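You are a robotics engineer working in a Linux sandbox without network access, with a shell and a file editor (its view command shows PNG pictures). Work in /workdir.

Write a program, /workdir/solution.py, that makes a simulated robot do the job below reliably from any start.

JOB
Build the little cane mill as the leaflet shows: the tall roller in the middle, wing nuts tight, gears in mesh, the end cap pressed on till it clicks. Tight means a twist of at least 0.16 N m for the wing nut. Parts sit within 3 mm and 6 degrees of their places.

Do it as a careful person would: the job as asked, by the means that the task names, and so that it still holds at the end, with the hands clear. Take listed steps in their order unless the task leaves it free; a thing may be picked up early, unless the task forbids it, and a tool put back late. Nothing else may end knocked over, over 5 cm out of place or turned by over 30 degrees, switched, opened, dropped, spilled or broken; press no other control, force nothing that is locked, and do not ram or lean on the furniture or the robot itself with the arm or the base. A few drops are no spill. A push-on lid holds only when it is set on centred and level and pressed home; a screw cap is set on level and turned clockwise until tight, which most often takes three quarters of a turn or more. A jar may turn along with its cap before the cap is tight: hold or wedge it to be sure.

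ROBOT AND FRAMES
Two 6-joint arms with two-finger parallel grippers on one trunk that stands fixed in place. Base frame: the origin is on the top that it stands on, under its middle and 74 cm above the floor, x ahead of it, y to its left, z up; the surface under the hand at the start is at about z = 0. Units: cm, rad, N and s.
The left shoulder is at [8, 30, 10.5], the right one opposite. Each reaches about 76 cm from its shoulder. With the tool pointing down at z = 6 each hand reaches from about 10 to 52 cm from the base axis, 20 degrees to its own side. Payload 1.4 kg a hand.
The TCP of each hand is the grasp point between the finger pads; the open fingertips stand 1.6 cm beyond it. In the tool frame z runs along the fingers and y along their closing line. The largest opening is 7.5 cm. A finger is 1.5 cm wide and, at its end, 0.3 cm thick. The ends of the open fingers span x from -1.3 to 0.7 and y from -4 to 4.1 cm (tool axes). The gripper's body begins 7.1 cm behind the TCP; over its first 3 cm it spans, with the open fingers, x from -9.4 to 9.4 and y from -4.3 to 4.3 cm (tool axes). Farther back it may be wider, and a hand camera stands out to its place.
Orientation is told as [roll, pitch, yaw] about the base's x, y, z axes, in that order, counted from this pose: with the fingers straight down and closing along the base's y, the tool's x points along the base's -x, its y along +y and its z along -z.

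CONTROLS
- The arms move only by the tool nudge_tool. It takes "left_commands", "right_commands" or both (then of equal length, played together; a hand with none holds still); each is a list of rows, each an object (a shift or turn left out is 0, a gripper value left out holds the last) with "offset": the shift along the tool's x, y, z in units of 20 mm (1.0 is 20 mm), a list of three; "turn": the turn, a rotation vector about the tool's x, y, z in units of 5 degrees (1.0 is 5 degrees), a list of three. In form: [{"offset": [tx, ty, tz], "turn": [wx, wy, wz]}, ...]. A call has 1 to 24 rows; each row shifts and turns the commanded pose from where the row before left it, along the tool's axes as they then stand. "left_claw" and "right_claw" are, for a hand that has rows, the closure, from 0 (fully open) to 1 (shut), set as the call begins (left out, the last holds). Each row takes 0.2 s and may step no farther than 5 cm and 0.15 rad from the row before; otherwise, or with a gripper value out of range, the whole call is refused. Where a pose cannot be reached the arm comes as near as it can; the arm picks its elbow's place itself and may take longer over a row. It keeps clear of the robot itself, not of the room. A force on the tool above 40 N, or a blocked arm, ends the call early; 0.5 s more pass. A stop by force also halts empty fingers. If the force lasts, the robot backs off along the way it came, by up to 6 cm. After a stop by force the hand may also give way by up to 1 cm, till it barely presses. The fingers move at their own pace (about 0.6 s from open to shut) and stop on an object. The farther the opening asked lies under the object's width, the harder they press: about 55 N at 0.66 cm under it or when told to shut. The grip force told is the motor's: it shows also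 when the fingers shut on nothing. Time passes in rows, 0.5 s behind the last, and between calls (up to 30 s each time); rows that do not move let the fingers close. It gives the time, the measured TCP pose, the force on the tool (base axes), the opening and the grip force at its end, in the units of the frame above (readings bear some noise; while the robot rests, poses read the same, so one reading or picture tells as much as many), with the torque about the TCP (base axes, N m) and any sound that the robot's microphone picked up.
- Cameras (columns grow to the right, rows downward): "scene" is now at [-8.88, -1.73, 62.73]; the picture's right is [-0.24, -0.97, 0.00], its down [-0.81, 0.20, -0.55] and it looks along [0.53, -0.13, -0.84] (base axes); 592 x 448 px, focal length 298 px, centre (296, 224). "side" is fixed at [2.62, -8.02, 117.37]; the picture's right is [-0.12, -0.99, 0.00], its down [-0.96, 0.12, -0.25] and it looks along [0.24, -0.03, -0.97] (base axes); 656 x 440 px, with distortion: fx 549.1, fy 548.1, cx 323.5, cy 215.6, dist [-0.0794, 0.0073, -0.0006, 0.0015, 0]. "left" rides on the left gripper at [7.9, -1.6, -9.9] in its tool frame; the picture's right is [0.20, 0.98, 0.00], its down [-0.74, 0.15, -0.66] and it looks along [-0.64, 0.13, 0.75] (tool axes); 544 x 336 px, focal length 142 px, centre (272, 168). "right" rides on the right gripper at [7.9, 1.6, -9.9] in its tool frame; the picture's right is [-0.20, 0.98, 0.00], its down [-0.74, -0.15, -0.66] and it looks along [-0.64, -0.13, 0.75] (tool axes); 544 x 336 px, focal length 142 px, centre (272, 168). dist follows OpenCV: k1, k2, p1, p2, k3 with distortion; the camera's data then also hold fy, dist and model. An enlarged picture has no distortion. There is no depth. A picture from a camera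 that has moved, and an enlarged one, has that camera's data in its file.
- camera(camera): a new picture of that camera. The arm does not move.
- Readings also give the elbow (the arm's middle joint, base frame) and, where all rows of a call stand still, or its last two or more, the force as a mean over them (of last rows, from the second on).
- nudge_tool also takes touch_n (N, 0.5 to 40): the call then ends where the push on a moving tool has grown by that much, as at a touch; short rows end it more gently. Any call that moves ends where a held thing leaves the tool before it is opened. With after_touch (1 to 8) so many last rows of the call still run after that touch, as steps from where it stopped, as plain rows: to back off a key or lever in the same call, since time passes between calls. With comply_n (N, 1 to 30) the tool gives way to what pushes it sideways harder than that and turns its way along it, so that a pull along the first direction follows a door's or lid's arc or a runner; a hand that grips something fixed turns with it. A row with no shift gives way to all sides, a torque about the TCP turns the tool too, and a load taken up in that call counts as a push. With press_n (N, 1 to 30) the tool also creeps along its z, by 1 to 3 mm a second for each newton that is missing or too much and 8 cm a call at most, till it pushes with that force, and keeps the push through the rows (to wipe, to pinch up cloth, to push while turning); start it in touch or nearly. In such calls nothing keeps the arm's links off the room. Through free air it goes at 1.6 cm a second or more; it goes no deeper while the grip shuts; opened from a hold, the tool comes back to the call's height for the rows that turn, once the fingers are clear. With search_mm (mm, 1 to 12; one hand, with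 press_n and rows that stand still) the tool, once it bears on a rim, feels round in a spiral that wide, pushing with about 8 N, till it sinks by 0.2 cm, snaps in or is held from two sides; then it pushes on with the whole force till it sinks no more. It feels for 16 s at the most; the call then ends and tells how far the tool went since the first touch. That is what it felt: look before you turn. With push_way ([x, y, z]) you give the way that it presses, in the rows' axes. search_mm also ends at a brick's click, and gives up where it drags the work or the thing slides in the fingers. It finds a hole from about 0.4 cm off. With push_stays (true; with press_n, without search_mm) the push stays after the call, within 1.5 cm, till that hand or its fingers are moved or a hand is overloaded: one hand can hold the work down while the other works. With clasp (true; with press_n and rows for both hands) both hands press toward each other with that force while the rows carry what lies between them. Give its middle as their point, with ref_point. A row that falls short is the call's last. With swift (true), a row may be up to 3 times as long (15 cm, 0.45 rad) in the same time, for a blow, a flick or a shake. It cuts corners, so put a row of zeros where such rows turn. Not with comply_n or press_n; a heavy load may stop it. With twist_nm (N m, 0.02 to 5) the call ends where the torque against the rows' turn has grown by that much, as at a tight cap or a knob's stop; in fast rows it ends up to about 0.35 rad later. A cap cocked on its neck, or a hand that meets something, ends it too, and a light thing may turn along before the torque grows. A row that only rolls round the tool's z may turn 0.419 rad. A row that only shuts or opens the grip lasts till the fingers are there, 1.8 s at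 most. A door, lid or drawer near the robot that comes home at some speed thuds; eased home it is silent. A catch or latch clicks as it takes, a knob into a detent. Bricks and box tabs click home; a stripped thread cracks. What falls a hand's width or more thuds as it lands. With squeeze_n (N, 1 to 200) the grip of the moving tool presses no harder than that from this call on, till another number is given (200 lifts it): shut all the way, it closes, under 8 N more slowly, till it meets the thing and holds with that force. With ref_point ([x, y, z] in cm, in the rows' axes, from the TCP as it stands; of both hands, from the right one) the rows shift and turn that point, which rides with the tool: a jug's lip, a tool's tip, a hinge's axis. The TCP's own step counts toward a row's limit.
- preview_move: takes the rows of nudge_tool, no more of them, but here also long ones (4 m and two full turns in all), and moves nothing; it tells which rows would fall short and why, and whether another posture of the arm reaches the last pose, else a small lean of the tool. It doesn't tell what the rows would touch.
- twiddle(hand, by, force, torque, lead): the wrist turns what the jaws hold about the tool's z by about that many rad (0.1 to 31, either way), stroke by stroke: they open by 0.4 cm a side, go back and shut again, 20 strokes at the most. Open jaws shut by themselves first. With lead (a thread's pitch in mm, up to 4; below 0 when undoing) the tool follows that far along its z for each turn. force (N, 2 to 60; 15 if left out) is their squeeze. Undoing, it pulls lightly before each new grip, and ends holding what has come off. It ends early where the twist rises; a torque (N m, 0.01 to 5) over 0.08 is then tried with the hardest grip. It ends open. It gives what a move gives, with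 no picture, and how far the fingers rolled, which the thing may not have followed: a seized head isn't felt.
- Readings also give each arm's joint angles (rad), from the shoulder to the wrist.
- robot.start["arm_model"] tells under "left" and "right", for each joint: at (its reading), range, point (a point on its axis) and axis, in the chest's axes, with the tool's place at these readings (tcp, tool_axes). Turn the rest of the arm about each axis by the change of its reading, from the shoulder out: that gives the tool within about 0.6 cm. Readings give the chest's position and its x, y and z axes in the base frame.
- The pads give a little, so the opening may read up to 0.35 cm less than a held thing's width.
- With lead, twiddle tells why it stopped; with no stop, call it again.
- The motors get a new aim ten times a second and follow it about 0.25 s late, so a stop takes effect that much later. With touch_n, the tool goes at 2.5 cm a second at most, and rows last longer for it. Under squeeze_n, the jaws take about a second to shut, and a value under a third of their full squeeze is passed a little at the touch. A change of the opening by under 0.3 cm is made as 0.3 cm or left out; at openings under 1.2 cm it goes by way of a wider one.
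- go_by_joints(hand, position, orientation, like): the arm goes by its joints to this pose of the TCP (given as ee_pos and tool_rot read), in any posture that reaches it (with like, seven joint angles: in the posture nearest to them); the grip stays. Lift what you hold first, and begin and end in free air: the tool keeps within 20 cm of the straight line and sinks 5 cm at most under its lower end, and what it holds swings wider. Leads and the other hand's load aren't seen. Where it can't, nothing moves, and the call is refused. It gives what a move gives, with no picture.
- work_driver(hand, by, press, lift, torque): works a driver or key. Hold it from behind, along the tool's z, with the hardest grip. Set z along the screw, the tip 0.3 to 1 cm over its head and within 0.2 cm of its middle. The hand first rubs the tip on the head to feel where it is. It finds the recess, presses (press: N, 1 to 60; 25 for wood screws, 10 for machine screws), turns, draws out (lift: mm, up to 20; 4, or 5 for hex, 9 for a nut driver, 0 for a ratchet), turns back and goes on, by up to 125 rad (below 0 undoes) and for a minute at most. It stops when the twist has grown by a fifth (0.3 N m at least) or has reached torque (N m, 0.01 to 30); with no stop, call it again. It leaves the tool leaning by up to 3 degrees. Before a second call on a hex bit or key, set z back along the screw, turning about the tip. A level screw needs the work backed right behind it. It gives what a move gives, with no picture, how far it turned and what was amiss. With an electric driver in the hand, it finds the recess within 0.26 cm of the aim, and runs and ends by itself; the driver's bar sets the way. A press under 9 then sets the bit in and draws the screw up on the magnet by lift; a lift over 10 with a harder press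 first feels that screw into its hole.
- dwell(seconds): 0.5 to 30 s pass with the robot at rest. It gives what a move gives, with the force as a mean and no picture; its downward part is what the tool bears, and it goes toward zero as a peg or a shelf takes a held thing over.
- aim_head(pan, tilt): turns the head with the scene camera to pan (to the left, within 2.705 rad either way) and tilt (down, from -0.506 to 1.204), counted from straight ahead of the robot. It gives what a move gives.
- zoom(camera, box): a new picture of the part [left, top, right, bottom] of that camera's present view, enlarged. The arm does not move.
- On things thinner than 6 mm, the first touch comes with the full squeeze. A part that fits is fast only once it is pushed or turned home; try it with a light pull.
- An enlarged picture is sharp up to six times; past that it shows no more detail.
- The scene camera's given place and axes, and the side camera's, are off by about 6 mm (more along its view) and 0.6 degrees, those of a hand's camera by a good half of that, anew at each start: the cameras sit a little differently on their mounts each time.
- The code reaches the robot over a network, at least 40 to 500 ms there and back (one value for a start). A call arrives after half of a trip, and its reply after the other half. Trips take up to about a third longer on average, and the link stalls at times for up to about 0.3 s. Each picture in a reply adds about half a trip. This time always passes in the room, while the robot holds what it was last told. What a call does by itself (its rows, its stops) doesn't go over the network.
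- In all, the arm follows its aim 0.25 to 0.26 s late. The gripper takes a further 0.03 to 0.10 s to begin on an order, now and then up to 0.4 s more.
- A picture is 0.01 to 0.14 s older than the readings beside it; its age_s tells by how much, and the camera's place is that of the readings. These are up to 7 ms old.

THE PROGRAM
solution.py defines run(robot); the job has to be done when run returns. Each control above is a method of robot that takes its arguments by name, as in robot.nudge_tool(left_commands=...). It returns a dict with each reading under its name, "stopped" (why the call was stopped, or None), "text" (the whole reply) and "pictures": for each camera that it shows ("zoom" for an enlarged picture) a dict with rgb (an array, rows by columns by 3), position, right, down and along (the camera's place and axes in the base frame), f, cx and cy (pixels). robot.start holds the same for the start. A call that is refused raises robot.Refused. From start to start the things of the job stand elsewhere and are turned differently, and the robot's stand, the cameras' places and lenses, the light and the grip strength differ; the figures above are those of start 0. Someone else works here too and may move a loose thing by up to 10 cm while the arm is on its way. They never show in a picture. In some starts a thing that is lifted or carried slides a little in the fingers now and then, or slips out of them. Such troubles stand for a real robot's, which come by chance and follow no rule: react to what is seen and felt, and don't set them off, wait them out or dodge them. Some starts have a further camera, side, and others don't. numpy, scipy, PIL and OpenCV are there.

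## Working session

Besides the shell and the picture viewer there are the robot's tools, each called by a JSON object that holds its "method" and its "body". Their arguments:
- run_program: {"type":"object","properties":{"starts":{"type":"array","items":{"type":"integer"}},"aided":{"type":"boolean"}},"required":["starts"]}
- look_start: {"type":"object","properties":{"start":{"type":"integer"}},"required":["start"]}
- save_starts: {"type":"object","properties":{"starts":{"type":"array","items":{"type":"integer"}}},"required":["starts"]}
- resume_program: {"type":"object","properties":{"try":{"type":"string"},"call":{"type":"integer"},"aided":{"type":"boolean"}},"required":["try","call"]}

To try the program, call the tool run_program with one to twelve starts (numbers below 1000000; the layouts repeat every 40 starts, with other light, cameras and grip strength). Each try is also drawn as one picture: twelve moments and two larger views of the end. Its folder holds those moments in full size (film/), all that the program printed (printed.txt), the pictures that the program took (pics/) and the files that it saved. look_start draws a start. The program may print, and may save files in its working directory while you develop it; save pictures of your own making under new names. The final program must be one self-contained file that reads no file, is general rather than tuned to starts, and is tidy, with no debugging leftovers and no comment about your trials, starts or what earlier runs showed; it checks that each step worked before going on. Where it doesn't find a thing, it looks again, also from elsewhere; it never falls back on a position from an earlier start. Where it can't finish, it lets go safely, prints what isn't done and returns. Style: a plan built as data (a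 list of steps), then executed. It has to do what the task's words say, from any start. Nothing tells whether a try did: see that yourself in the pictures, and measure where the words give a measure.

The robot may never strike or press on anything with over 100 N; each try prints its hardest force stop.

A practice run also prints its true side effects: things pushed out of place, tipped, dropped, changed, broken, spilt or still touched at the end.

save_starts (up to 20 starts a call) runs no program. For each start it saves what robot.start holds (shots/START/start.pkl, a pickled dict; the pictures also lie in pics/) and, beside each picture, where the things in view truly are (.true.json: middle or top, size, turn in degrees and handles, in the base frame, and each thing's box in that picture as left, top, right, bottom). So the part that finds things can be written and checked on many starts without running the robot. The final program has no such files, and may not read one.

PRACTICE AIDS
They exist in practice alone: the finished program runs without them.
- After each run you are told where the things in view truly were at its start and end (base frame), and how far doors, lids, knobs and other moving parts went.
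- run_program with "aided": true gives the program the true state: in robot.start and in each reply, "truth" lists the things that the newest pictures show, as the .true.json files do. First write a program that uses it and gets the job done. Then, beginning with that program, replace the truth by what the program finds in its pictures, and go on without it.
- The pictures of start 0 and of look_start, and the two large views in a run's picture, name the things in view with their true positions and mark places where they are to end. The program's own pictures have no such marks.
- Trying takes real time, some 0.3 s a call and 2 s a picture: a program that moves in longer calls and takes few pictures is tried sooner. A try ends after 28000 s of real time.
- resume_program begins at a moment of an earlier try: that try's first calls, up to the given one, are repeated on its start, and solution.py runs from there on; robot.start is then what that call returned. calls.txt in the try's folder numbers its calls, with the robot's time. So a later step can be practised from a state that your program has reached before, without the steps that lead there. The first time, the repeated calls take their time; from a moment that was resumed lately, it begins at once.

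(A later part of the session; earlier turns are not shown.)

```bash
cd /workdir && cat src/j_hands.py
```

```text
# ---------------------------------------------------------------- picking up and putting down

CLEAR = 0.22
PARKED = {"left": [(1.9, -0.1, 1.75, 0.95, 0, 0), (1.0, -0.5, 1.2, 1.2, 0, 0)],
          "right": [(-2.35, 0.2, 1.55, 0.9, 0, 0), (-1.2, -0.5, 1.2, 1.2, 0, 0)]}


class Hands:
    """What the arms can do with any part."""

    def __init__(self, robot):
        self.link, self.world = Link(robot), World()
        self.world.arms = {side: Arm(self.link, side) for side in ("left", "right")}
        self.eyes = Eyes(self.link, self.world)

    # ---- getting about

    def clear_the_view(self):
        """Raise both hands from where they start and swing them aside."""
        for arm in self.world.arms.values():
            T = arm.tool
            outward = unit((T[:3, 3] - ARM_BASE[arm.side]) * (1, 1, 0))
            arm.glide(shifted(turned(T, cross(outward, Z) * 25 * DEG, T[:3, 3]), Z * 10), step=3.0)
            arm.follow([arm.q, np.array(PARKED[arm.side][0])], OPEN)

    def park(self, arm, which=0):
        goal = np.array(PARKED[arm.side][which])
        if abs(arm.q - goal).max() > 0.1:
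            arm.follow(self.world.find_path(arm, goal, arm.opening))
            arm.bias = np.eye(4)

    def travel(self, arm, T, opening=None):
        for other in self.world.arms.values():
            if other is not arm and not other.held:
                self.park(other)
        if gap(arm.tool, T)[0] > 8:
            arm.bias = np.eye(4)
        q, room = arm.joints(T)
        if room < 0:
            raise Trouble(f"the {arm.side} arm doesn't reach there")
        path = self.world.find_path(arm, q, opening or arm.opening)
        arm.follow(path, opening, 0.7 if arm.held else 1.0)
        arm.settle(T, 0.25, 1)

    # ---- looking

    def scenery(self, without=()):
        return [(FOOT_SHAPE, self.world.mill)] + [(p.detail or p.kind.shape, p.T) for p in self.world.seated() if p not in without]

    def calibrate(self, arm):
        """Look at the mill from several postures, to learn where the hand truly is."""
        q = np.random.default_rng(2).uniform([-1.4, -0.6, 0.6, -0.3, -0.8, -1.7], [1.4, 1.3, 2.4, 1.4, 0.8, 1.7], (30000, 6))
        tools = arm.tool_at(q)
        mill = np.linalg.inv(tools @ arm.mount)[:, :3] @ np.array([0, 0, 3.0, 1])
        far = np.linalg.norm(mill, axis=1)
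        good = (far > 20) & (far < 36) & (abs(mill[:, 0]) < 0.7 * mill[:, 2]) & (tools[:, 2, 2] < -0.45)
        good &= (mill[:, 1] < -0.05 * mill[:, 2]) & (mill[:, 1] > -0.75 * mill[:, 2])
        q = q[good][:600]
        gaps = self.world.arm_clearance(arm, q, OPEN, reach=9.0)
        visited, seen = [], 0
        for _ in range(11):
            spread = [1.2, 0.8, 0.6, 0.5, 0.4, 0.3][seen]
            choice = q[gaps >= min(3.0 + 4.0 * spread, np.sort(gaps)[-12])]
            novelty = [np.linalg.norm((choice - v) * [2, 1.5, 1.5, 1.5, 1.5, 0.7], axis=1) for v in visited]
            merit = np.min(novelty, 0) if visited else -np.linalg.norm(choice - np.median(choice, 0), axis=1)
            visited.append(choice[merit.argmax()])
            self.travel(arm, arm.tool_at(visited[-1]))
            view, wrist = self.eyes.shoot(arm.side, 3.0 * Z, 30.0), arm.chain(arm.q)[0][4]
            for wider in (1.0, 1.8):
                camera = Unknown(view.C, wider * spread, 3.3 * wider * spread, about=wrist)
                fit = Fit([Sighting(view, shape, [T], [camera], self.world.solids(fixtures=False))
                           for shape, T in self.scenery() + [(BOARD_SHAPE, np.eye(4))]], [camera]).run((1.0, 0.7, 0.4, 0.2, 0.05, 0.0, 0.0))
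                say("cal", arm.side, "%.2f" % fit.support[0], fit.counts, camera.T[:3, 3] - view.C[:3, 3], "%.2f" % (gap(camera.T, view.C)[1] / DEG))  # DEV
                show("cal", fit)  # DEV
                if fit.support[0] > 0.4 and fit.counts[0] > 150:
                    arm.learn(arm.q, camera.T, wrist, fit.doubt(camera))
                    seen += 1
                    break
            if seen == 6:
                say("errors", arm.errors / ERROR_SIZES)  # DEV
                return
        raise Trouble(f"the {arm.side} hand's camera doesn't make out the mill")

    def sight_loose(self, arm, part):
        """Look at a part from over it, and put right both its pose and the hand's."""
        kind, covers = part.kind, self.world.covers([part])
        size = 2 * min(kind.shape.radius, 6.5) + 3
        near, far = self.eyes.shoot(arm.side, part.middle, size), self.eyes.shoot_fixed(part.middle, 2 * kind.shape.radius + 4)
        place = Unknown(part.T, 0.15, min(3.0, 10 / kind.shape.radius), about=part.middle)
        tool, cameras = Unknown(arm.tool, 0.35, 0.4), [Unknown(view.C, 0.05, 0.001) for view in far]
        close = Sighting(near, kind.shape, [place], [tool, arm.mount], covers)
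        distant = [Sighting(view, kind.shape, [place], [camera], covers) for view, camera in zip(far, cameras)]
        Fit(distant, [place]).run((1.0, 0.2, 0.0))
        Fit([close], [tool]).run((1.3, 0.6, 0.2))
        fit = Fit([close] + distant, [place, tool] + cameras).run((0.3, 0.1, 0.0, 0.0))
        say("sight", kind.name, np.round(fit.support, 2), fit.counts, "part", place.T[:3, 3] - part.T[:3, 3], "tool", tool.T[:3, 3] - arm.tool[:3, 3])  # DEV
        show("sight", fit)  # DEV
        if fit.support[0] < 0.25 and fit.score < 0.3:
            self.world.parts.remove(part)
            raise Trouble(f"the {kind.name} is no longer where it was")
        part.T = place.T
        arm.seen_at(tool.T)

    def fit_scene(self, arm, views, part, place, at_mill, loose=(), doubt=1.0):
        """Fit a part's place (in the hand if it is held), at the mill also the hand's pose and those of the parts
        that sit loosely there. Returns how well the hand's camera sees the part and the mill."""
        tool, covers = Unknown(arm.tool, 0.25 * doubt, 0.4 * doubt), self.world.covers([part])
        links, solid = ([tool, place], arm.tool @ place.T) if part is arm.held else ([place], place.T)
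        fixed = {view: Unknown(view.C, 0.1 if at_mill else 0.04, 0.001) for view in views if view.camera != arm.side}
        eyes = {view: [fixed[view]] if view in fixed else [tool, arm.mount] for view in views}
        wobbly = [Unknown(p.seat, 0.03, [0.7, 0.7, 2.0]) for p in loose]
        scenery = [(shape, T, T) for shape, T in self.scenery([part, *loose])]
        scenery += [(p.detail or p.kind.shape, p.T, unknown) for p, unknown in zip(loose, wobbly)]
        around = [Sighting(view, shape, [link], eyes[view], [c for c in covers if c[1] is not T] + [(part.kind.solid, solid)], 300)
                  for view in views for shape, T, link in scenery if at_mill]
        around = [s for s in around if len(s.trace()[1]) > 15]
        itself = [Sighting(view, part.kind.shape, links, eyes[view], covers) for view in views]
        for group, unknown in ((around, tool), (itself, place)):
            if any(s.view not in fixed for s in group):
                Fit([s for s in group if s.view not in fixed], [unknown]).run((1.0, 0.4, 0.1))
        fit = Fit(itself + around, [tool, place, *fixed.values(), *wobbly]).run((0.15, 0.0, 0.0))
        seen = [fit.score_of([s for s in group if s.view not in fixed]) for group in (itself, around)]
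        say("held" if part is arm.held else "seen", part.kind.name, np.round(seen, 2), np.round(fit.support[:len(itself)], 2), fit.counts[:len(itself)], "place", (place.T @ pose(part.kind.middle) - place.guess @ pose(part.kind.middle))[:3, 3], rotvec(inv(place.guess) @ place.T) / DEG, "tool", tool.T[:3, 3] - arm.tool[:3, 3], "%.1f" % (gap(tool.T, arm.tool)[1] / DEG))  # DEV
        show("held", fit)  # DEV
        if seen[1] > CLEAR:
            arm.seen_at(tool.T)
            for p, unknown in zip(loose, wobbly):
                p.T = unknown.T
        return seen

    def sight_held(self, arm, at_mill=False, loose=(), doubt=1.0):
        """Look at the held part, to put right how it lies in the hand."""
        self.check_grip(arm)
        part, kind = arm.held, arm.held.kind
        T, size = arm.tool @ arm.in_hand, min(kind.shape.radius, 6.0)
        end, middle = T[:3, 3], apply(T, kind.middle)
        spans = [(end, 6.0), ((end + middle) / 2, 12 + 2 * size)] if at_mill else [(middle, 2 * size + 3)]
        views = [self.eyes.shoot(arm.side, *span) for span in spans] + self.eyes.shoot_fixed(middle, 2 * kind.shape.radius + 8)
        for wider in (doubt, 2.0, 4.0):
            grip = Unknown(arm.in_hand, 0.15 * wider, 3.0 * wider, about=(0, 0, 0.5))
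            seen = self.fit_scene(arm, views, part, grip, at_mill, loose, min(wider, 2.5))
            if min(seen[:1 + at_mill]) > CLEAR:
                arm.in_hand = grip.T
                part.T = arm.tool @ arm.in_hand
                return
        raise Trouble(f"the {kind.name} in the hand can't be made out")

    def sight_seated(self, arm, part, turn=2.0):
        """Look at a part in the mill. Returns its pose as seen, or None."""
        size = part.kind.shape.radius
        views = [self.eyes.shoot(arm.side, part.middle, 2 * min(size, 6.0) + 8)] + self.eyes.shoot_fixed(part.middle, 2 * size + 8)
        for wider in (1.0, 3.0):
            place = Unknown(part.T, 0.12 * wider, [1.5 * wider, 1.5 * wider, turn * wider], about=part.middle)
            if self.fit_scene(arm, views, part, place, True, doubt=min(wider, 2.0))[0] > CLEAR:
                return place.T
        return None

    # ---- taking and letting go

    def widest(self, arm, T, width, part):
        """How far the fingers can open round a part, with the tool at T."""
        q = arm.joints(np.array([T, T @ pose(-Z * APPROACH / 2)]))[0]
        openings = [min(OPEN, round(width + play, 1)) for play in (1.8, 1.4, 1.0, LEAST_PLAY)]
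        gaps = [self.world.arm_clearance(arm, q, opening, [part], reach=0.5).min() for opening in openings]
        return next(opening for opening, room in zip(openings, gaps) if room > min(0.3, gaps[-1] - 0.03))

    def pick_up(self, route):
        arm, part = route.arm, route.part
        part.T = route.start
        opening = self.widest(arm, part.T @ route.grip, route.width, part)
        self.travel(arm, part.T @ route.grip @ pose(-Z * APPROACH), opening)
        self.sight_loose(arm, part)
        T = part.T @ route.grip
        arm.glide(T @ pose(-Z * 2.5))
        arm.settle(T @ pose(-Z * 2.5), 0.1, 2)
        reply = arm.glide(T, step=0.6, touch_n=12)
        arm.settle(T, 0.08, 2)
        say("at grip", reply["stopped"], (inv(T) @ arm.tool)[:3, 3], "open %.2f/%.2f" % (arm.opening, opening), reply[arm.side + "_ft_force"])  # DEV
        reply = arm.set_opening(0.0)
        say("gripped %.2f of %.2f" % (arm.opening, route.width), reply[arm.side + "_gripper_force"], reply[arm.side + "_ft_force"])  # DEV
        if not -0.45 < arm.opening - route.width < 0.25:
            arm.set_opening(opening)
            arm.glide(T @ pose(-Z * APPROACH))
            raise Trouble(f"the grip on the {part.kind.name} missed")
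        arm.held, arm.in_hand, arm.held_width = part, inv(route.grip), arm.opening
        T, arm.sent = arm.tool, arm.read()
        reply = arm.reach(T, shifted(T, Z * 1.0), shifted(T, Z * 3.2), step=0.7)
        say("lifted", reply[arm.side + "_ft_force"], "%.2f" % arm.opening, arm.tool[:3, 3] - T[:3, 3], (arm.q - arm.joints(shifted(T, Z * 3.2))[0]) / DEG)  # DEV
        arm.settle(shifted(T, Z * 3.2), 0.3, 2)
        self.check_grip(arm)

    def check_grip(self, arm):
        if arm.opening < arm.held_width - 0.25:
            part, arm.held = arm.held, None
            self.world.parts.remove(part)
            raise Trouble(f"the {part.kind.name} slipped out of the fingers")

    def let_go(self, arm):
        part, T = arm.held, arm.tool
        part.T, arm.held = T @ arm.in_hand, None
        arm.reach(T, step=0.6)
        arm.set_opening(self.widest(arm, T, arm.held_width + 0.15, part))
        say("opened", (inv(T) @ arm.tool)[:3, 3], rotvec(inv(T) @ arm.tool) / DEG)  # DEV
        arm.glide(T @ pose(-Z * APPROACH), step=1.0)

    def move_part(self, arm, T):
        A = arm.tool @ arm.in_hand
        shares = np.linspace(0, 1, 2 + int(gap(A, T)[1] / 0.1))[1:]
        arm.glide(*[blend(A, T, s) @ inv(arm.in_hand) for s in shares], step=0.6)
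        arm.settle(T @ inv(arm.in_hand), 0.08, 2)
        arm.held.T = arm.tool @ arm.in_hand

    def line_up(self, arm, seat, entry, aside=0.0, loose=(), aim=None):
        """Bring the held part straight over a seat, till its end is about to enter. Returns the seat as it was seen."""
        kind = arm.held.kind
        for look in range(6):
            self.sight_held(arm, True, loose, 1.0 if look == 0 else 0.5)
            T, seat = arm.held.T, aim() if aim else seat
            if kind.turns == 24:
                seat = seat @ spin(rotvec(inv(seat) @ T)[2])
            off, allowed = inv(shifted(seat, aside)) @ T, 0.11 + 0.02 * look
            say("  off", off[:3, 3] - Z * entry, rotvec(off) / DEG)  # DEV
            tilt, turn = angle_between(off[:3, 2], Z), abs(rotvec(off)[2])
            true = tilt < min(1.5 * DEG, allowed / kind.shape.half[:2].max()) and turn < (allowed / 12 if kind is BRIDGE else 3 * DEG)
            if math.hypot(*off[:2, 3]) < allowed and true and off[2, 3] < entry + 0.55:
                break
            self.move_part(arm, shifted(seat, aside + Z * (entry + 0.3)))
        return seat

    def height_over(self, arm, seat):
        arm.held.T = arm.tool @ arm.in_hand
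        return arm.held.T[2, 3] - seat[2, 3]

    def lower(self, arm, seat, ledges=(), most=12.0, twist=0.0, firm=3.0):
        """Let the held part down till it bears on something with the most force allowed, or lightly on its seat.
        Returns how far short of the seat it stays."""
        height, force, arm.sent = self.height_over(arm, seat), 0.0, arm.aim(arm.q)
        for _ in range(40):
            stride = 0.15 if force else min([1.2] + [max(height - ledge + 0.35, 0.5) for ledge in ledges if height > ledge - 0.2])
            goal = shifted(seat, Z * max(height - stride, -0.1))
            turns = np.array([1, -1, 0]) * twist * min(force / 3, 3) if force and twist and height > 0.3 else (0,)
            reply = arm.reach(*[goal @ spin(turn) @ inv(arm.in_hand) for turn in turns], force=force, step=0.4)
            asked, before, height = height - goal[2, 3] + seat[2, 3], height, self.height_over(arm, seat)
            say("   down %.0f" % force, arm.held.T[:3, 3] - seat[:3, 3], rotvec(arm.held.T @ inv(seat)) / DEG, reply[arm.side + "_ft_force"], extra(reply))  # DEV
            self.check_grip(arm)
            if height < -0.2 or height < 0.25 and force >= firm or force >= most and before - height < 0.1:
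                break
            if height < 0.15 or before - height < max(0.55 * asked, 0.1):
                force += 3.0
            elif before - height > 0.3:
                force = 0.0
        return height

    def put_in(self, arm, seat, ledges, loose=(), aim=None, **how):
        """Line the held part up and lower it into its seat; where it catches, lift it and try a little aside."""
        for attempt in range(6):
            aside = 0.17 * (attempt > 1) * rot(Z * attempt * 2.4) @ X
            seen = self.line_up(arm, seat, ledges[0], aside, loose, aim)
            checkpoint(self, "lined", arm.side, seen, ledges)  # DEV
            if self.lower(arm, shifted(seen, aside), ledges, **how) < 0.3:
                return seen
            arm.reach(shifted(arm.tool, Z * (ledges[0] + 0.8 - self.height_over(arm, seat))), step=0.5)
        raise Trouble(f"the {arm.held.kind.name} doesn't go in")

    def set_down(self, arm, spot, T):
        """Let the held part go at a spot on its way."""
        part = arm.held
        if spot.socket:
            self.put_in(arm, T, (2.0,))
        else:
            self.lower(arm, T, most=3.0)
        self.let_go(arm)
        part.T = spot.rest.T

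    def rise(self, arm):
        """Draw the hand and what it holds straight up, out of whatever it is in."""
        for _ in range(8):
            load = self.world.load_of(arm)
            goal = shifted(arm.tool, Z * 1.6)
            if self.world.arm_clearance(arm, arm.q[None], arm.opening, load=load)[0] > 0.4 or arm.joints(goal)[1] < 0:
                return
            arm.glide(goal, step=0.6)
```

```bash
cd /workdir && cat src/k_build.py harness.py build.py lg.sh; ls exp runs | head -80
```

```text
# ---------------------------------------------------------------- building the mill


def arc(start, end, step):
    """Angles from start to end, closer together at both ends."""
    count = math.ceil(abs(end - start) / step) + 1
    speed = np.minimum(np.minimum(np.arange(count) + 1, np.arange(count, 0, -1)) / 2, 1)
    return start + (end - start) * np.cumsum(speed) / speed.sum()


class Builder(Hands):
    """The skills that the plan's steps name."""

    def seat_of(self, step):
        return self.world.mill @ pose(step.seat, rot(Z * step.heading * DEG))

    def fetch(self, step, goals):
        """Get a part for the step into a hand, gripped so that it can go to one of the goals, and bring it over that."""
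        for _ in range(5):
            parts = self.world.loose(step.kind)
            in_the_way = [p for p in parts if np.linalg.norm(p.T[:2, 3] - goals[0].T[:2, 3]) < 2.0]
            route = min((Route(self.world, part, goals) for part in in_the_way or parts), key=lambda r: r.cost, default=None)
            if route is None or route.cost == np.inf:
                raise Trouble(f"no {step.kind.name} is {'within reach' if parts else 'in sight'}")
            arm = route.arm
            say("route", step.name, arm.side, "%.1f" % route.cost, route.part.middle, "tilt %.0f" % (route.part.tilt / DEG), "w %.1f" % route.width, "lean %.0f" % (angle_between((route.start @ route.grip)[:3, 2], -Z) / DEG), route.grip[:3, 3])  # DEV
            self.pick_up(route)
            self.sight_held(arm)
            spot, T = route.next_spot(inv(arm.in_hand))
            if spot is None:
                spot, T = route.next_spot(route.grip)
            self.travel(arm, station(T, *spot.way[-1]) @ inv(arm.in_hand))
            self.check_grip(arm)
            if spot in goals:
                checkpoint(self, "over", step, arm.side, spot, T)  # DEV
                return arm, spot, T
            self.set_down(arm, spot, T)
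        raise Trouble(f"the {step.kind.name} can't be gripped the right way")

    def leave(self, arm, seat):
        """Let the held part go in its seat, and see that it sits there."""
        part = arm.held
        self.let_go(arm)
        part.T = seat
        seen = self.sight_seated(arm, part)
        say("TRUE", truths(part.kind.name.split()[-1]))  # DEV
        if seen is not None and (gap(seen, seat)[0] > 0.45 or angle_between(seen[:3, 2], Z) > 7 * DEG):
            part.T = seen
            raise Trouble(f"the {part.kind.name} doesn't sit right")
        part.seat = seat

    def slip_on(self, step):
        top = step.ledges[0] + HOVER
        arm, _, seat = self.fetch(step, [Spot(self.seat_of(step), 24, ((0, 0), (top / 2, 0), (top, 0)), socket=True)])
        self.leave(arm, self.put_in(arm, seat, step.ledges))

    def over_shaft(self, seat, roller, height):
        """The seat, moved to where the roller's shaft is seen at that height."""
        along = height - roller.seat[2, 3]
        return lambda: shifted(seat, (apply(roller.T, Z * along) - seat[:3, 3]) * (1, 1, 0))

    def lay_bridge(self, step):
        """Thread the bridge on the tall shaft, then on the other shafts and the studs."""
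        pause, top = 3.7, step.ledges[0] + HOVER
        arm, spot, seat = self.fetch(step, [
            Spot(self.seat_of(step), 2, ((0, 0), (pause, 0), (pause, turn * DEG), (top, turn * DEG)), socket=True, cost=abs(turn) / 30)
            for turn in range(-60, 61, 15)])
        rollers, halfway = self.world.seated(KING_ROLLER, SIDE_ROLLER), station(seat, *spot.way[-2])
        on_king = self.over_shaft(halfway, self.world.seated_at(seat, KING_ROLLER), 15.5)
        self.put_in(arm, halfway, np.subtract(step.ledges[:2], pause), rollers, on_king, firm=0.0)
        self.leave(arm, self.put_in(arm, seat, step.ledges[2:], rollers, twist=0.5 * DEG))

    def screw_on(self, step):
        """Set a wing nut on its stud's thread and give it a first turn."""
        entry, half = step.ledges[0] - step.ledges[1], 30 * DEG
        way = ((0, -half), (0, half), (entry + HOVER, half))
        arm, _, thread = self.fetch(step, [Spot(station(self.seat_of(step), step.ledges[1]), 24, way, socket=True)])
        self.put_in(arm, thread @ spin(half), (entry,))
        arm.reach(*[thread @ spin(turn) @ inv(arm.in_hand) for turn in arc(half, -half, 0.1)], force=3.0)
        self.leave(arm, thread @ spin(-half))

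    def tighten(self, step):
        """Turn a wing nut down stroke by stroke, gripping two flats of its body or the tips of its wings."""
        seat = self.seat_of(step)
        nut = self.world.seated_at(seat, NUT)
        arm, grip, first, last = widest_sweep(self.world, seat, nut)
        height, wings = nut.T[2, 3] - seat[2, 3], heading((inv(seat) @ nut.T)[:3, 0])

        def at(bearing):
            return station(seat, max(height, 0.0), bearing) @ grip

        def bearing_now():
            middle = (first + last) / 2
            return middle + wrap(heading((inv(seat) @ arm.tool @ inv(grip))[:3, 0]) - middle)

        def next_grip():
            return max((first - (first - wings - offset * DEG) % math.pi, offset * DEG) for offset in (22.5, 90, -22.5))

        self.travel(arm, shifted(at(next_grip()[0]), 1.2 * Z), NUT_OPENING)
        seen = self.sight_seated(arm, nut, 6.0)
        if seen is not None:
            wings = heading((inv(seat) @ seen)[:3, 0])
        for stroke in range(36):
            start, offset = next_grip()
            arm.sweep([at(bearing) for bearing in arc(bearing_now(), start, 0.3)], NUT_OPENING, swift=True)
            arm.settle(at(start), 0.2, 1)
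            reply = arm.sweep([at(bearing) for bearing in arc(start, last, 0.3 if height > 0.1 else 0.16)], 0.0, swift=True, twist_nm=0.25)
            if arm.opening < 1.2:
                raise Trouble("the fingers missed the wing nut")
            while (reply["stopped"] or reply[arm.side + "_torque"][2] > 0.22) and bearing_now() > last:
                say("  stop", extra(reply), reply[arm.side + "_torque"], "%.0f" % (bearing_now() / DEG))  # DEV
                reply = arm.glide(at(bearing_now() - 9 * DEG))
                if reply[arm.side + "_torque"][2] > TIGHT:
                    break
            height -= (start - bearing_now()) * THREAD_PITCH / (2 * math.pi)
            wings = bearing_now() - offset
            nut.T = nut.seat = station(seat, max(height, 0.0), wings)
            say("stroke %.0f..%.0f w %.2f h %.2f" % (start / DEG, bearing_now() / DEG, arm.opening, height), reply[arm.side + "_torque"], extra(reply))  # DEV
            if reply[arm.side + "_torque"][2] > TIGHT:
                arm.glide(arm.tool)
                arm.set_opening(NUT_OPENING)
                arm.glide(shifted(arm.tool, Z * 1.6))
                nut.T = nut.seat = station(seat, 0.0, wings)
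                seen = self.sight_seated(arm, nut, 6.0)
                say("TRUE", truths("nut"))  # DEV
                if seen is None or seen[2, 3] < seat[2, 3] + 0.3:
                    return
                raise Trouble("the wing nut is stuck short of the bridge")
        raise Trouble("the wing nut doesn't get tight")

    def key_on(self, step):
        """Slide a gear or the crank on the flats of its shaft, and turn it to its heading before it goes all the way."""
        seat, pause, top = self.seat_of(step), 1.3, step.ledges[0] + HOVER
        roller = self.world.seated_at(seat, KING_ROLLER, SIDE_ROLLER)
        flats = self.eyes.find_flats(roller) + (30 * DEG if step.kind is CRANK else 0)
        turn = wrap(flats - heading(seat[:3, 0]), 60 * DEG)
        if roller.kind is SIDE_ROLLER:
            neighbour = heading((inv(self.world.mill) @ self.world.seated_at(self.world.mill, GEAR).T)[:3, 0])
            meshing = wrap(turn + neighbour, 30 * DEG)
            seat, turn = seat @ spin(turn - meshing), meshing
        way = ((0, 0), (pause, 0), (pause, turn), (top, turn - 0.2), (top, turn + 0.2), (top, turn))
        sixths = range(-2, 4) if step.kind is CRANK else [0]
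        goals = [Spot(seat @ spin(k * 60 * DEG), step.kind.turns, way, socket=True, cost=6.0 * (k != 0)) for k in sixths]
        arm, _, seat = self.fetch(step, goals)
        ledges = [ledge - pause for ledge in step.ledges if ledge > pause]
        aim = self.over_shaft(station(seat, pause, turn), roller, seat[2, 3] + step.ledges[0])
        entered = self.put_in(arm, aim(), ledges, [roller], aim, twist=9 * DEG, firm=0.0)
        seat = pose([*entered[:2, 3], seat[2, 3]], seat[:3, :3])
        height = max(self.height_over(arm, seat), pause)
        arm.reach(*[station(seat, height, angle) @ inv(arm.in_hand) for angle in arc(turn, 0.0, 0.1)])
        if self.lower(arm, seat, step.ledges, twist=5 * DEG) > 0.3:
            raise Trouble(f"the {step.kind.name} doesn't go down")
        roller.T = roller.seat = roller.seat @ spin(-turn)
        roller.detail = None
        self.leave(arm, seat)

    def press_home(self, step):
        raise Trouble("not written")

    # ---- keeping track

    def get_ready(self):
        self.clear_the_view()
        self.eyes.find_mill()
        tiles = self.eyes.tiles()
        self.eyes.find_bystanders(tiles)
        self.eyes.survey(tiles, self.eyes.shoot_fixed)
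        checkpoint(self, "surveyed")  # DEV
        for arm in self.world.arms.values():
            self.calibrate(arm)

    def free_hands(self):
        """Put down what the hands hold, and take them out of the way."""
        for arm in self.world.arms.values():
            if not arm.held and arm.opening < NUT_OPENING - 0.5 and self.world.arm_clearance(arm, arm.q[None], NUT_OPENING)[0] > 0:
                arm.set_opening(NUT_OPENING)
            self.rise(arm)
            if arm.held:
                self.put_aside(arm)
        for arm in self.world.arms.values():
            self.park(arm)

    def put_aside(self, arm):
        route = Route(self.world, arm.held, way_stations(self.world, arm.held))
        route.arm, route.width = arm, arm.held_width
        spot, T = route.next_spot(inv(arm.in_hand))
        self.travel(arm, station(T, *spot.way[-1]) @ inv(arm.in_hand))
        self.set_down(arm, spot, T)

    def take_stock(self):
        self.eyes.check_mill(1.0)
        self.eyes.check_parts()
        if self.world.missing():
            self.eyes.survey(self.eyes.tiles(), self.eyes.shoot_fixed)

    def carry_out(self, step):
        for attempt in range(4):
            checkpoint(self, "step", step)  # DEV
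            try:
                self.eyes.check_mill()
                return getattr(self, step.skill)(step)
            except Trouble as trouble:
                say("TROUBLE", trouble)  # DEV
                checkpoint(self, "trouble", step)  # DEV
                if attempt == 3:
                    raise
                self.free_hands()
                self.take_stock()


def run(robot):
    builder = Builder(robot)
    builder.get_ready()
    for step in PLAN:
        builder.carry_out(step)
    builder.free_hands()

# ======== dev harness
import os, pickle, sys, time, traceback, io
np.set_printoptions(precision=2, suppress=True, linewidth=200)
_D = dict(n=0, t0=time.time(), img=0, robot=None)
def say(*a):
    with open('log.txt', 'a') as f: print('%4d %4.0f' % (_D['n'], time.time() - _D['t0']), *a, file=f)
def show(tag, fit):
    os.makedirs('dbg', exist_ok=True); views = []
    for s in fit.sightings:
        if s.view not in views: views.append(s.view)
    ims = []
    for v in views:
        im = v.rgb[..., ::-1].copy()
        for s in fit.sightings:
            if s.view is v:
                for p in s.trace()[1]: cv2.circle(im, tuple((p * 16).astype(int)), 9, (0, 255, 0), -1, cv2.LINE_AA, 4)
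        ims.append(cv2.copyMakeBorder(im, 0, 448 - im.shape[0], 0, 0, 0))
    cv2.imwrite('dbg/%04d_%s.jpg' % (_D['n'], tag), np.hstack(ims), [1, 90])
_NAMED = lambda: {**{'K' + k.name: k for k in KINDS}, **{'S' + s.name: s for s in PLAN}, **{n: v for n, v in globals().items() if n.endswith('_SHAPE') or isinstance(v, type) and v.__module__ == Shape.__module__}}
class _P(pickle.Pickler):
    def persistent_id(s, o):
        if isinstance(o, _Robot): return 'robot'
        return s.names.get(id(o))
class _U(pickle.Unpickler):
    def persistent_load(s, n): return _D['robot'] if n == 'robot' else _NAMED()[n]
def checkpoint(b, tag, *args):
    os.makedirs('ck', exist_ok=True)
    with open('ck/%04d.pkl' % _D['n'], 'wb') as f:
        p = _P(f); p.names = {id(v): n for n, v in _NAMED().items()}; p.dump((b, tag, args, None))
    say('CK', tag, *[a.name for a in args if isinstance(a, Step)])
def restore(path):
    b, tag, args, parts = _U(open(path, 'rb')).load()
    b.link.last = _D['robot'].start; _D['n'] = int(os.path.basename(path)[:4])
    return b, args
def extra(r): return ' / '.join(l for l in r['text'].splitlines() if not l.startswith(('time_s', 'left_', 'right_', 'chest', 'head', 'left joints', 'right joints')))[:500]
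def truths(*names):
    if not _D['robot'].start.get('truth'): return ''
    r = _D['robot'].camera(camera='scene')
    return [(t['centre'], t['yaw'], t['tilt']) for t in r.get('truth', []) if any(n in t['name'] for n in names)]
def snap(b, tag, camera, point, height):
    os.makedirs('dbg', exist_ok=True); cv2.imwrite('dbg/%04d_%s.jpg' % (_D['n'], tag), b.eyes.shoot(camera, np.array(point, float), height).rgb[..., ::-1])
class _Robot:
    def __init__(s, r): s.r, s.start, s.Refused = r, r.start, r.Refused
    def __getattr__(s, name):
        f = getattr(s.r, name)
        def call(**k):
            r = f(**k); _D['n'] += 1; _D['last'] = r
            if r.get('truth'): _D['truth'] = r['truth']
            if name not in ('zoom', 'camera'):
                with open('moves.txt', 'a') as o: print(_D['n'], name, {a: (len(v) if 'commands' in a else v) for a, v in k.items()}, '|', extra(r), file=o)
            return r
        return call
_run = run
def run(robot):
    _D['robot'] = robot = _Robot(robot); _D['t0'] = time.time()
    try: experiment(robot)
    except Exception: say(traceback.format_exc())
    say('END')
def experiment(robot): _run(robot)
def go_on(b, step):
    for s in PLAN[PLAN.index(step):]: b.carry_out(s)
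    b.free_hands()
import glob,sys,re
src=''.join(open(f).read() for f in sorted(glob.glob('/workdir/src/*.py')))
if sys.argv[1]=='final': src=''.join(l for l in src.splitlines(True) if not l.rstrip().endswith('# DEV'))
else:
    src+=open('/workdir/harness.py').read()
    if len(sys.argv)>2: src+=open(sys.argv[2]).read()
open('/workdir/solution.py','w').write(src); compile(src,'s','exec'); print(len(src.splitlines()),'lines')
import symtable, builtins
top = symtable.symtable(src, 's', 'exec'); known = {s.get_name() for s in top.get_symbols() if s.is_assigned() or s.is_imported() or s.is_namespace()} | set(dir(builtins))
used = set()
def walk(t):
    for s in t.get_symbols():
        if s.is_referenced() and (s.is_global() or t is top):
            used.add(s.get_name())
            if s.get_name() not in known: print('UNDEFINED', s.get_name(), 'in', t.get_name())
    for c in t.get_children(): walk(c)
walk(top)
attrs = set(re.findall(r'def (\w+)', src)) | set(re.findall(r'self\.(\w+)[^=\n]*=', src)) | set(re.findall(r', self\.(\w+)', src)) | set(re.findall(r'^    (\w+): ', src, re.M))
for n in sorted(set(re.findall(r'\b(?:self|arm|world|eyes|part|step|route|kind|spot)\.(\w+)', src)) - attrs): print('ATTR?', n)
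if sys.argv[1] == 'final':
    print('unused:', sorted(n for n in known - set(dir(builtins)) - used), [n for n in re.findall(r'    def (\w+)', src) if len(re.findall(r'\b' + n + r'\b', src)) < 2])
#!/bin/bash
# lg.sh run [from] [all]
d=$(ls -d /workdir/runs/$1* | tail -1)
if [ -n "$3" ]; then f='^ *File\|^    [ a-z~^]'; else f='^ *File\|^    [ a-z~^]\| held \| sight \| cal \|settled\|lifted\| CK over\| CK lined'; fi
awk -v n=${2:-0} '$1+0>=n || $1+0==0' $d/log.txt | grep -v "$f" | cut -c1-${W:-260}
exp:
x.py

runs:
002_start1
004_start0
005_start2
006_start2
006_start9
007_start9
008_start38
010_start9
011_start40
011_start41
011_start44
011_start45
011_start46
011_start51
011_start53
011_start56
011_start58
011_start65
011_start74
011_start78
012_start20
012_start9
013_start20
014_start20
015_start20
016_start20
017_start20
018_start20
019_start20
020_start20
021_start20
022_start20
023_start20
024_start20
025_start20
026_start20
027_start20
028_start20
029_start20
030_start20
031_start20
032_start20
033_start20
```

```bash
cd /workdir && cat exp/x.py; ./lg.sh 033 780 all | tail -120; ls runs/033_start20 runs/033_start20/ck
```

```text
def experiment(robot):
    b, (side, seat, G, a0, h) = restore('/workdir/runs/031_start20/ck/0663.pkl')
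    w = b.world; w.mill = np.eye(4); w.bystanders = w.fixtures[1:]
    arm = w.arms[side]
    nut = min(w.loose(NUT), key=lambda p: np.linalg.norm(p.T[:3, 3] - seat[:3, 3])); nut.T = nut.seat = station(seat, 0, 144 * DEG)
    arm.glide(arm.tool); arm.set_opening(NUT_OPENING); arm.glide(shifted(arm.tool, Z * 1.6))
    b.sight_seated(arm, nut, 6.0)
    for s in PLAN[11:17]:
        checkpoint(b, 'step', s); b.eyes.check_mill(); getattr(b, s.skill)(s)
    checkpoint(b, 'step', PLAN[17])
 780  477 seen wing nut [0.49 0.63] [0.49 0.52 0.  ] [373, 179, 0] place [ 0.02 -0.02 -0.11] [-0.13 -0.97  3.83] tool [-0.01  0.08 -0.11] 0.5
 781  478 TRUE [([32.5, -1.2, 13.3], -137.0, 0), ([32.5, -22.8, 13.3], 144.0, 0)]
 781  478 CK step put on the middle gear
 783  479 mill 0.70 [187, 32] [-0.04  0.04  0.  ] -0.06
 785  481 flats ['0:0.53', '1:0.55', '16:0.40', '31:0.33', '36:0.32', '59:0.55'] -> -29.7 [401, 0]
 785  481 route put on the middle gear right 1.7 [ 13.56 -25.18   1.25] tilt 0 w 2.4 lean 20 [-0.24  0.42  2.99]
 790  486 sight gear [0.62 0.61 0.56] [371, 204, 293] part [ 0.02 -0.   -0.02] tool [-0.01  0.11  0.08]
 796  490 at grip None [-0.06 -0.04  0.04] open 4.18/4.20 [0.1, 0.2, 1.3]
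 797  493 gripped 2.12 of 2.40 52.4 [3.4, -1.2, 2.3]
 798  497 lifted [-0.3, 0.4, -2.7] 2.12 [-0.2   0.05  2.98] [ 0.04  0.18  0.18  0.26  0.02 -0.09]
 802  500 held gear [0.64 0.  ] [0.64 0.62 0.48] [273, 125, 159] place [ 0.06 -0.02 -0.08] [0.2  0.14 0.12] tool [-0.02 -0.01 -0.06] 0.1
 803  506 CK over put on the middle gear
 807  509 held gear [0.5  0.54] [0.5  0.48 0.59 0.6 ] [450, 182, 245, 143] place [ 0.01  0.   -0.02] [-0.43 -0.19 -0.01] tool [-0.09  0.02  0.04] 0.3
 807  509   off [-0.23 -0.04  1.03] [-0.62  0.41 -0.08]
 814  516 held gear [0.51 0.52] [0.52 0.49 0.6  0.57] [450, 182, 243, 147] place [ 0.  0. -0.] [-0.09  0.01 -0.03] tool [0.01 0.02 0.01] 0.1
 814  516   off [ 0.03 -0.01  0.33] [ 0.14 -0.03 -0.01]
 814  516 CK lined
 815  518    down 0 [-0.12  0.06  3.71] [0.02 0.13 0.11] [1.5, 1.7, 0.4] 
 816  520    down 0 [-0.05  0.03  2.87] [ 0.09  0.04 -0.01] [2.2, 1.4, 0.2] 
 817  522    down 0 [-0.05 -0.    1.7 ] [ 0.02  0.13 -0.12] [0.7, 1.5, -0.9] 
 818  525    down 0 [-0.   -0.05  0.41] [ 0.07  0.09 -0.01] [-0.1, 0.6, 0.0] 
 819  529    down 0 [-0.03 -0.01 -0.15] [-0.05  0.15 -0.03] [-0.6, 0.1, -0.7] 
 821  548    down 0 [-0.09  0.08  0.01] [0.02 0.34 0.14] [1.0, 1.0, 0.9] 
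 822  553    down 3 [-0.12  0.09 -0.1 ] [-0.06  0.44  0.22] [-1.7, -1.3, 1.9] 
 824  560 opened [-0.11 -0.02 -0.03] [ 0.1   0.1  -0.22]
 828  563 seen gear [0.55 0.51] [0.55 0.6  0.52] [225, 298, 183] place [-0.01  0.03 -0.05] [-0.06  0.21 -0.28] tool [ 0.01 -0.03  0.05] 0.3
 829  564 TRUE [([32.4, -11.9, 13.5], 30.0, 0), ([49.1, -50.8, 2.4], 175.0, 0), ([33.9, -55.4, 2.4], -62.0, 0)]
 829  564 CK step mesh the right gear
 831  565 mill 0.66 [244, 137] [-0.04  0.04 -0.  ] -0.07
 833  567 flats ['-7:0.28', '14:0.24', '32:0.44', '35:0.45', '39:0.42', '42:0.38'] -> -25.6 [245, 0]
 833  567 route mesh the right gear right 1.5 [  1.37 -43.36   1.22] tilt 0 w 2.4 lean 20 [-0.24  0.42  2.99]
 837  572 sight gear [0.53 0.61 0.46] [371, 49, 38] part [ 0.01 -0.02 -0.03] tool [-0.01  0.17  0.05]
 841  575 at grip None [ 0.04  0.03 -0.01] open 4.11/4.20 [-2.5, 1.8, -0.2]
 842  578 gripped 2.41 of 2.40 51.6 [-2.3, 1.1, 0.2]
 843  582 lifted [0.2, 0.6, -3.5] 2.41 [-0.15  0.19  3.05] [ 0.04 -0.1   0.41  0.11 -0.    0.13]
 846  583 held gear [0.49 0.  ] [0.49 0.72 0.34] [274, 8, 21] place [ 0.04 -0.01 -0.06] [ 1.07 -0.27  0.1 ] tool [-0.   -0.03 -0.09] 0.0
 848  589 CK over mesh the right gear
 852  592 held gear [0.46 0.47] [0.46 0.46 0.6  0.51] [450, 181, 246, 103] place [ 0.02  0.01 -0.02] [-0.6   0.09 -0.25] tool [ 0.07 -0.11  0.05] 0.4
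 852  592   off [-0.1   0.06  0.91] [-0.    0.17  0.08]
 859  598 held gear [0.45 0.48] [0.45 0.46 0.57 0.51] [450, 182, 250, 134] place [ 0.    0.   -0.01] [ 0.01 -0.12  0.11] tool [-0.06  0.12 -0.01] 0.2
 859  598   off [0.14 0.11 0.28] [ 0.12 -0.32  0.4 ]
 866  604 held gear [0.45 0.47] [0.44 0.46 0.59 0.53] [450, 181, 247, 121] place [-0.   -0.01  0.  ] [-0.15  0.   -0.11] tool [ 0.04 -0.04  0.03] 0.1
 866  604   off [-0.05 -0.1   0.34] [-0.03  0.04 -0.31]
 866  604 CK lined
 867  608    down 0 [-0.06 -0.03  0.52] [-0.11 -0.09  0.05] [-1.0, -0.9, -2.7] 
 868  614    down 0 [0.02 0.08 0.39] [ 0.33 -0.78  0.11] [-1.2, -0.7, 10.6] 
 869  625    down 3 [-0.03 -0.02  0.38] [-0.15 -0.57 -0.63] [-2.4, -1.4, 7.9] 
 870  642    down 6 [-0.06 -0.04  0.34] [ 0.03 -0.5  -0.45] [-0.9, -0.3, 10.5] 
 871  671    down 9 [-0.18 -0.11 -0.27] [-0.41  0.55 -0.43] [3.4, 3.2, 1.9] 
 873  684    down 0 [ 0.02 -0.    1.11] [ 0.48 -0.29 -0.12] [-0.6, -0.2, 5.8] 
 874  691    down 3 [-0.09  0.04  1.04] [ 0.35 -0.08 -0.18] [-0.7, -1.0, 3.1] 
 875  704    down 6 [-0.05 -0.06  0.88] [ 0.18  0.36 -0.82] [0.4, 0.3, 10.6] 
 876  716    down 6 [-0.05  0.01  0.82] [ 0.52  0.22 -0.78] [-3.0, -1.6, 7.1] 
 877  731    down 9 [-0.08  0.02  0.72] [ 0.33  0.38 -1.77] [-0.2, -2.3, 11.4] 
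 878  745    down 9 [-0.08  0.03  0.68] [ 0.48  0.02 -1.46] [0.4, -1.8, 18.4] 
 879  766    down 12 [-0.22 -0.13 -0.09] [-0.49  1.07 -0.41] [2.4, 2.6, 1.0] 
 881  777 opened [-0.1  -0.07 -0.07] [-0.32 -0.38  0.08]
 885  781 seen gear [0.53 0.46] [0.53 0.58 0.47] [242, 264, 139] place [-0.06  0.03  0.01] [0.11 0.35 5.87] tool [-0.1   0.08  0.04] 0.3
 886  782 TRUE [([32.6, -11.9, 13.5], 53.0, 0), ([49.1, -50.8, 2.4], 175.0, 0), ([32.5, -16.9, 13.5], 51.0, 0)]
 886  782 CK step mesh the left gear
 888  783 mill 0.66 [244, 137] [-0.04  0.05  0.  ] -0.06
 890  785 flats ['-13:0.46', '8:0.26', '28:0.28', '43:0.46', '45:0.46', '46:0.46'] -> 29.3 [241, 246]
 890  785 route mesh the left gear right 3.4 [ 16.55 -38.76   1.27] tilt 0 w 2.4 lean 50 [-0.75  0.75  2.83]
 895  790 sight gear [0.6  0.57 0.54] [310, 145, 180] part [ 0.02 -0.01 -0.  ] tool [ 0.08  0.18 -0.05]
 899  793 at grip None [-0.03  0.    0.01] open 4.10/4.20 [-1.9, 1.6, -0.3]
 900  797 gripped 2.09 of 2.40 51.5 [-1.7, 2.0, 1.8]
 901  802 lifted [0.0, -1.2, -3.4] 2.09 [-0.25  0.01  2.81] [-0.13  0.39 -0.13  0.83  0.14 -0.14]
 905  805 held gear [0.38 0.  ] [0.38 0.33 0.31] [257, 90, 97] place [ 0.08 -0.02  0.11] [4.38 3.31 3.31] tool [-0.01 -0.21  0.06] 0.2
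 905  807 Traceback (most recent call last):
<run_path>.Trouble: no free way for the right arm

 905  807 END
runs/033_start20:
calls.txt
ck
dbg
film
film.png
log.txt
moves.txt
pics
printed.txt
solution.py

runs/033_start20/ck:
0669.pkl
0689.pkl
0706.pkl
0717.pkl
0781.pkl
0803.pkl
0814.pkl
0829.pkl
0848.pkl
0866.pkl
0886.pkl
```

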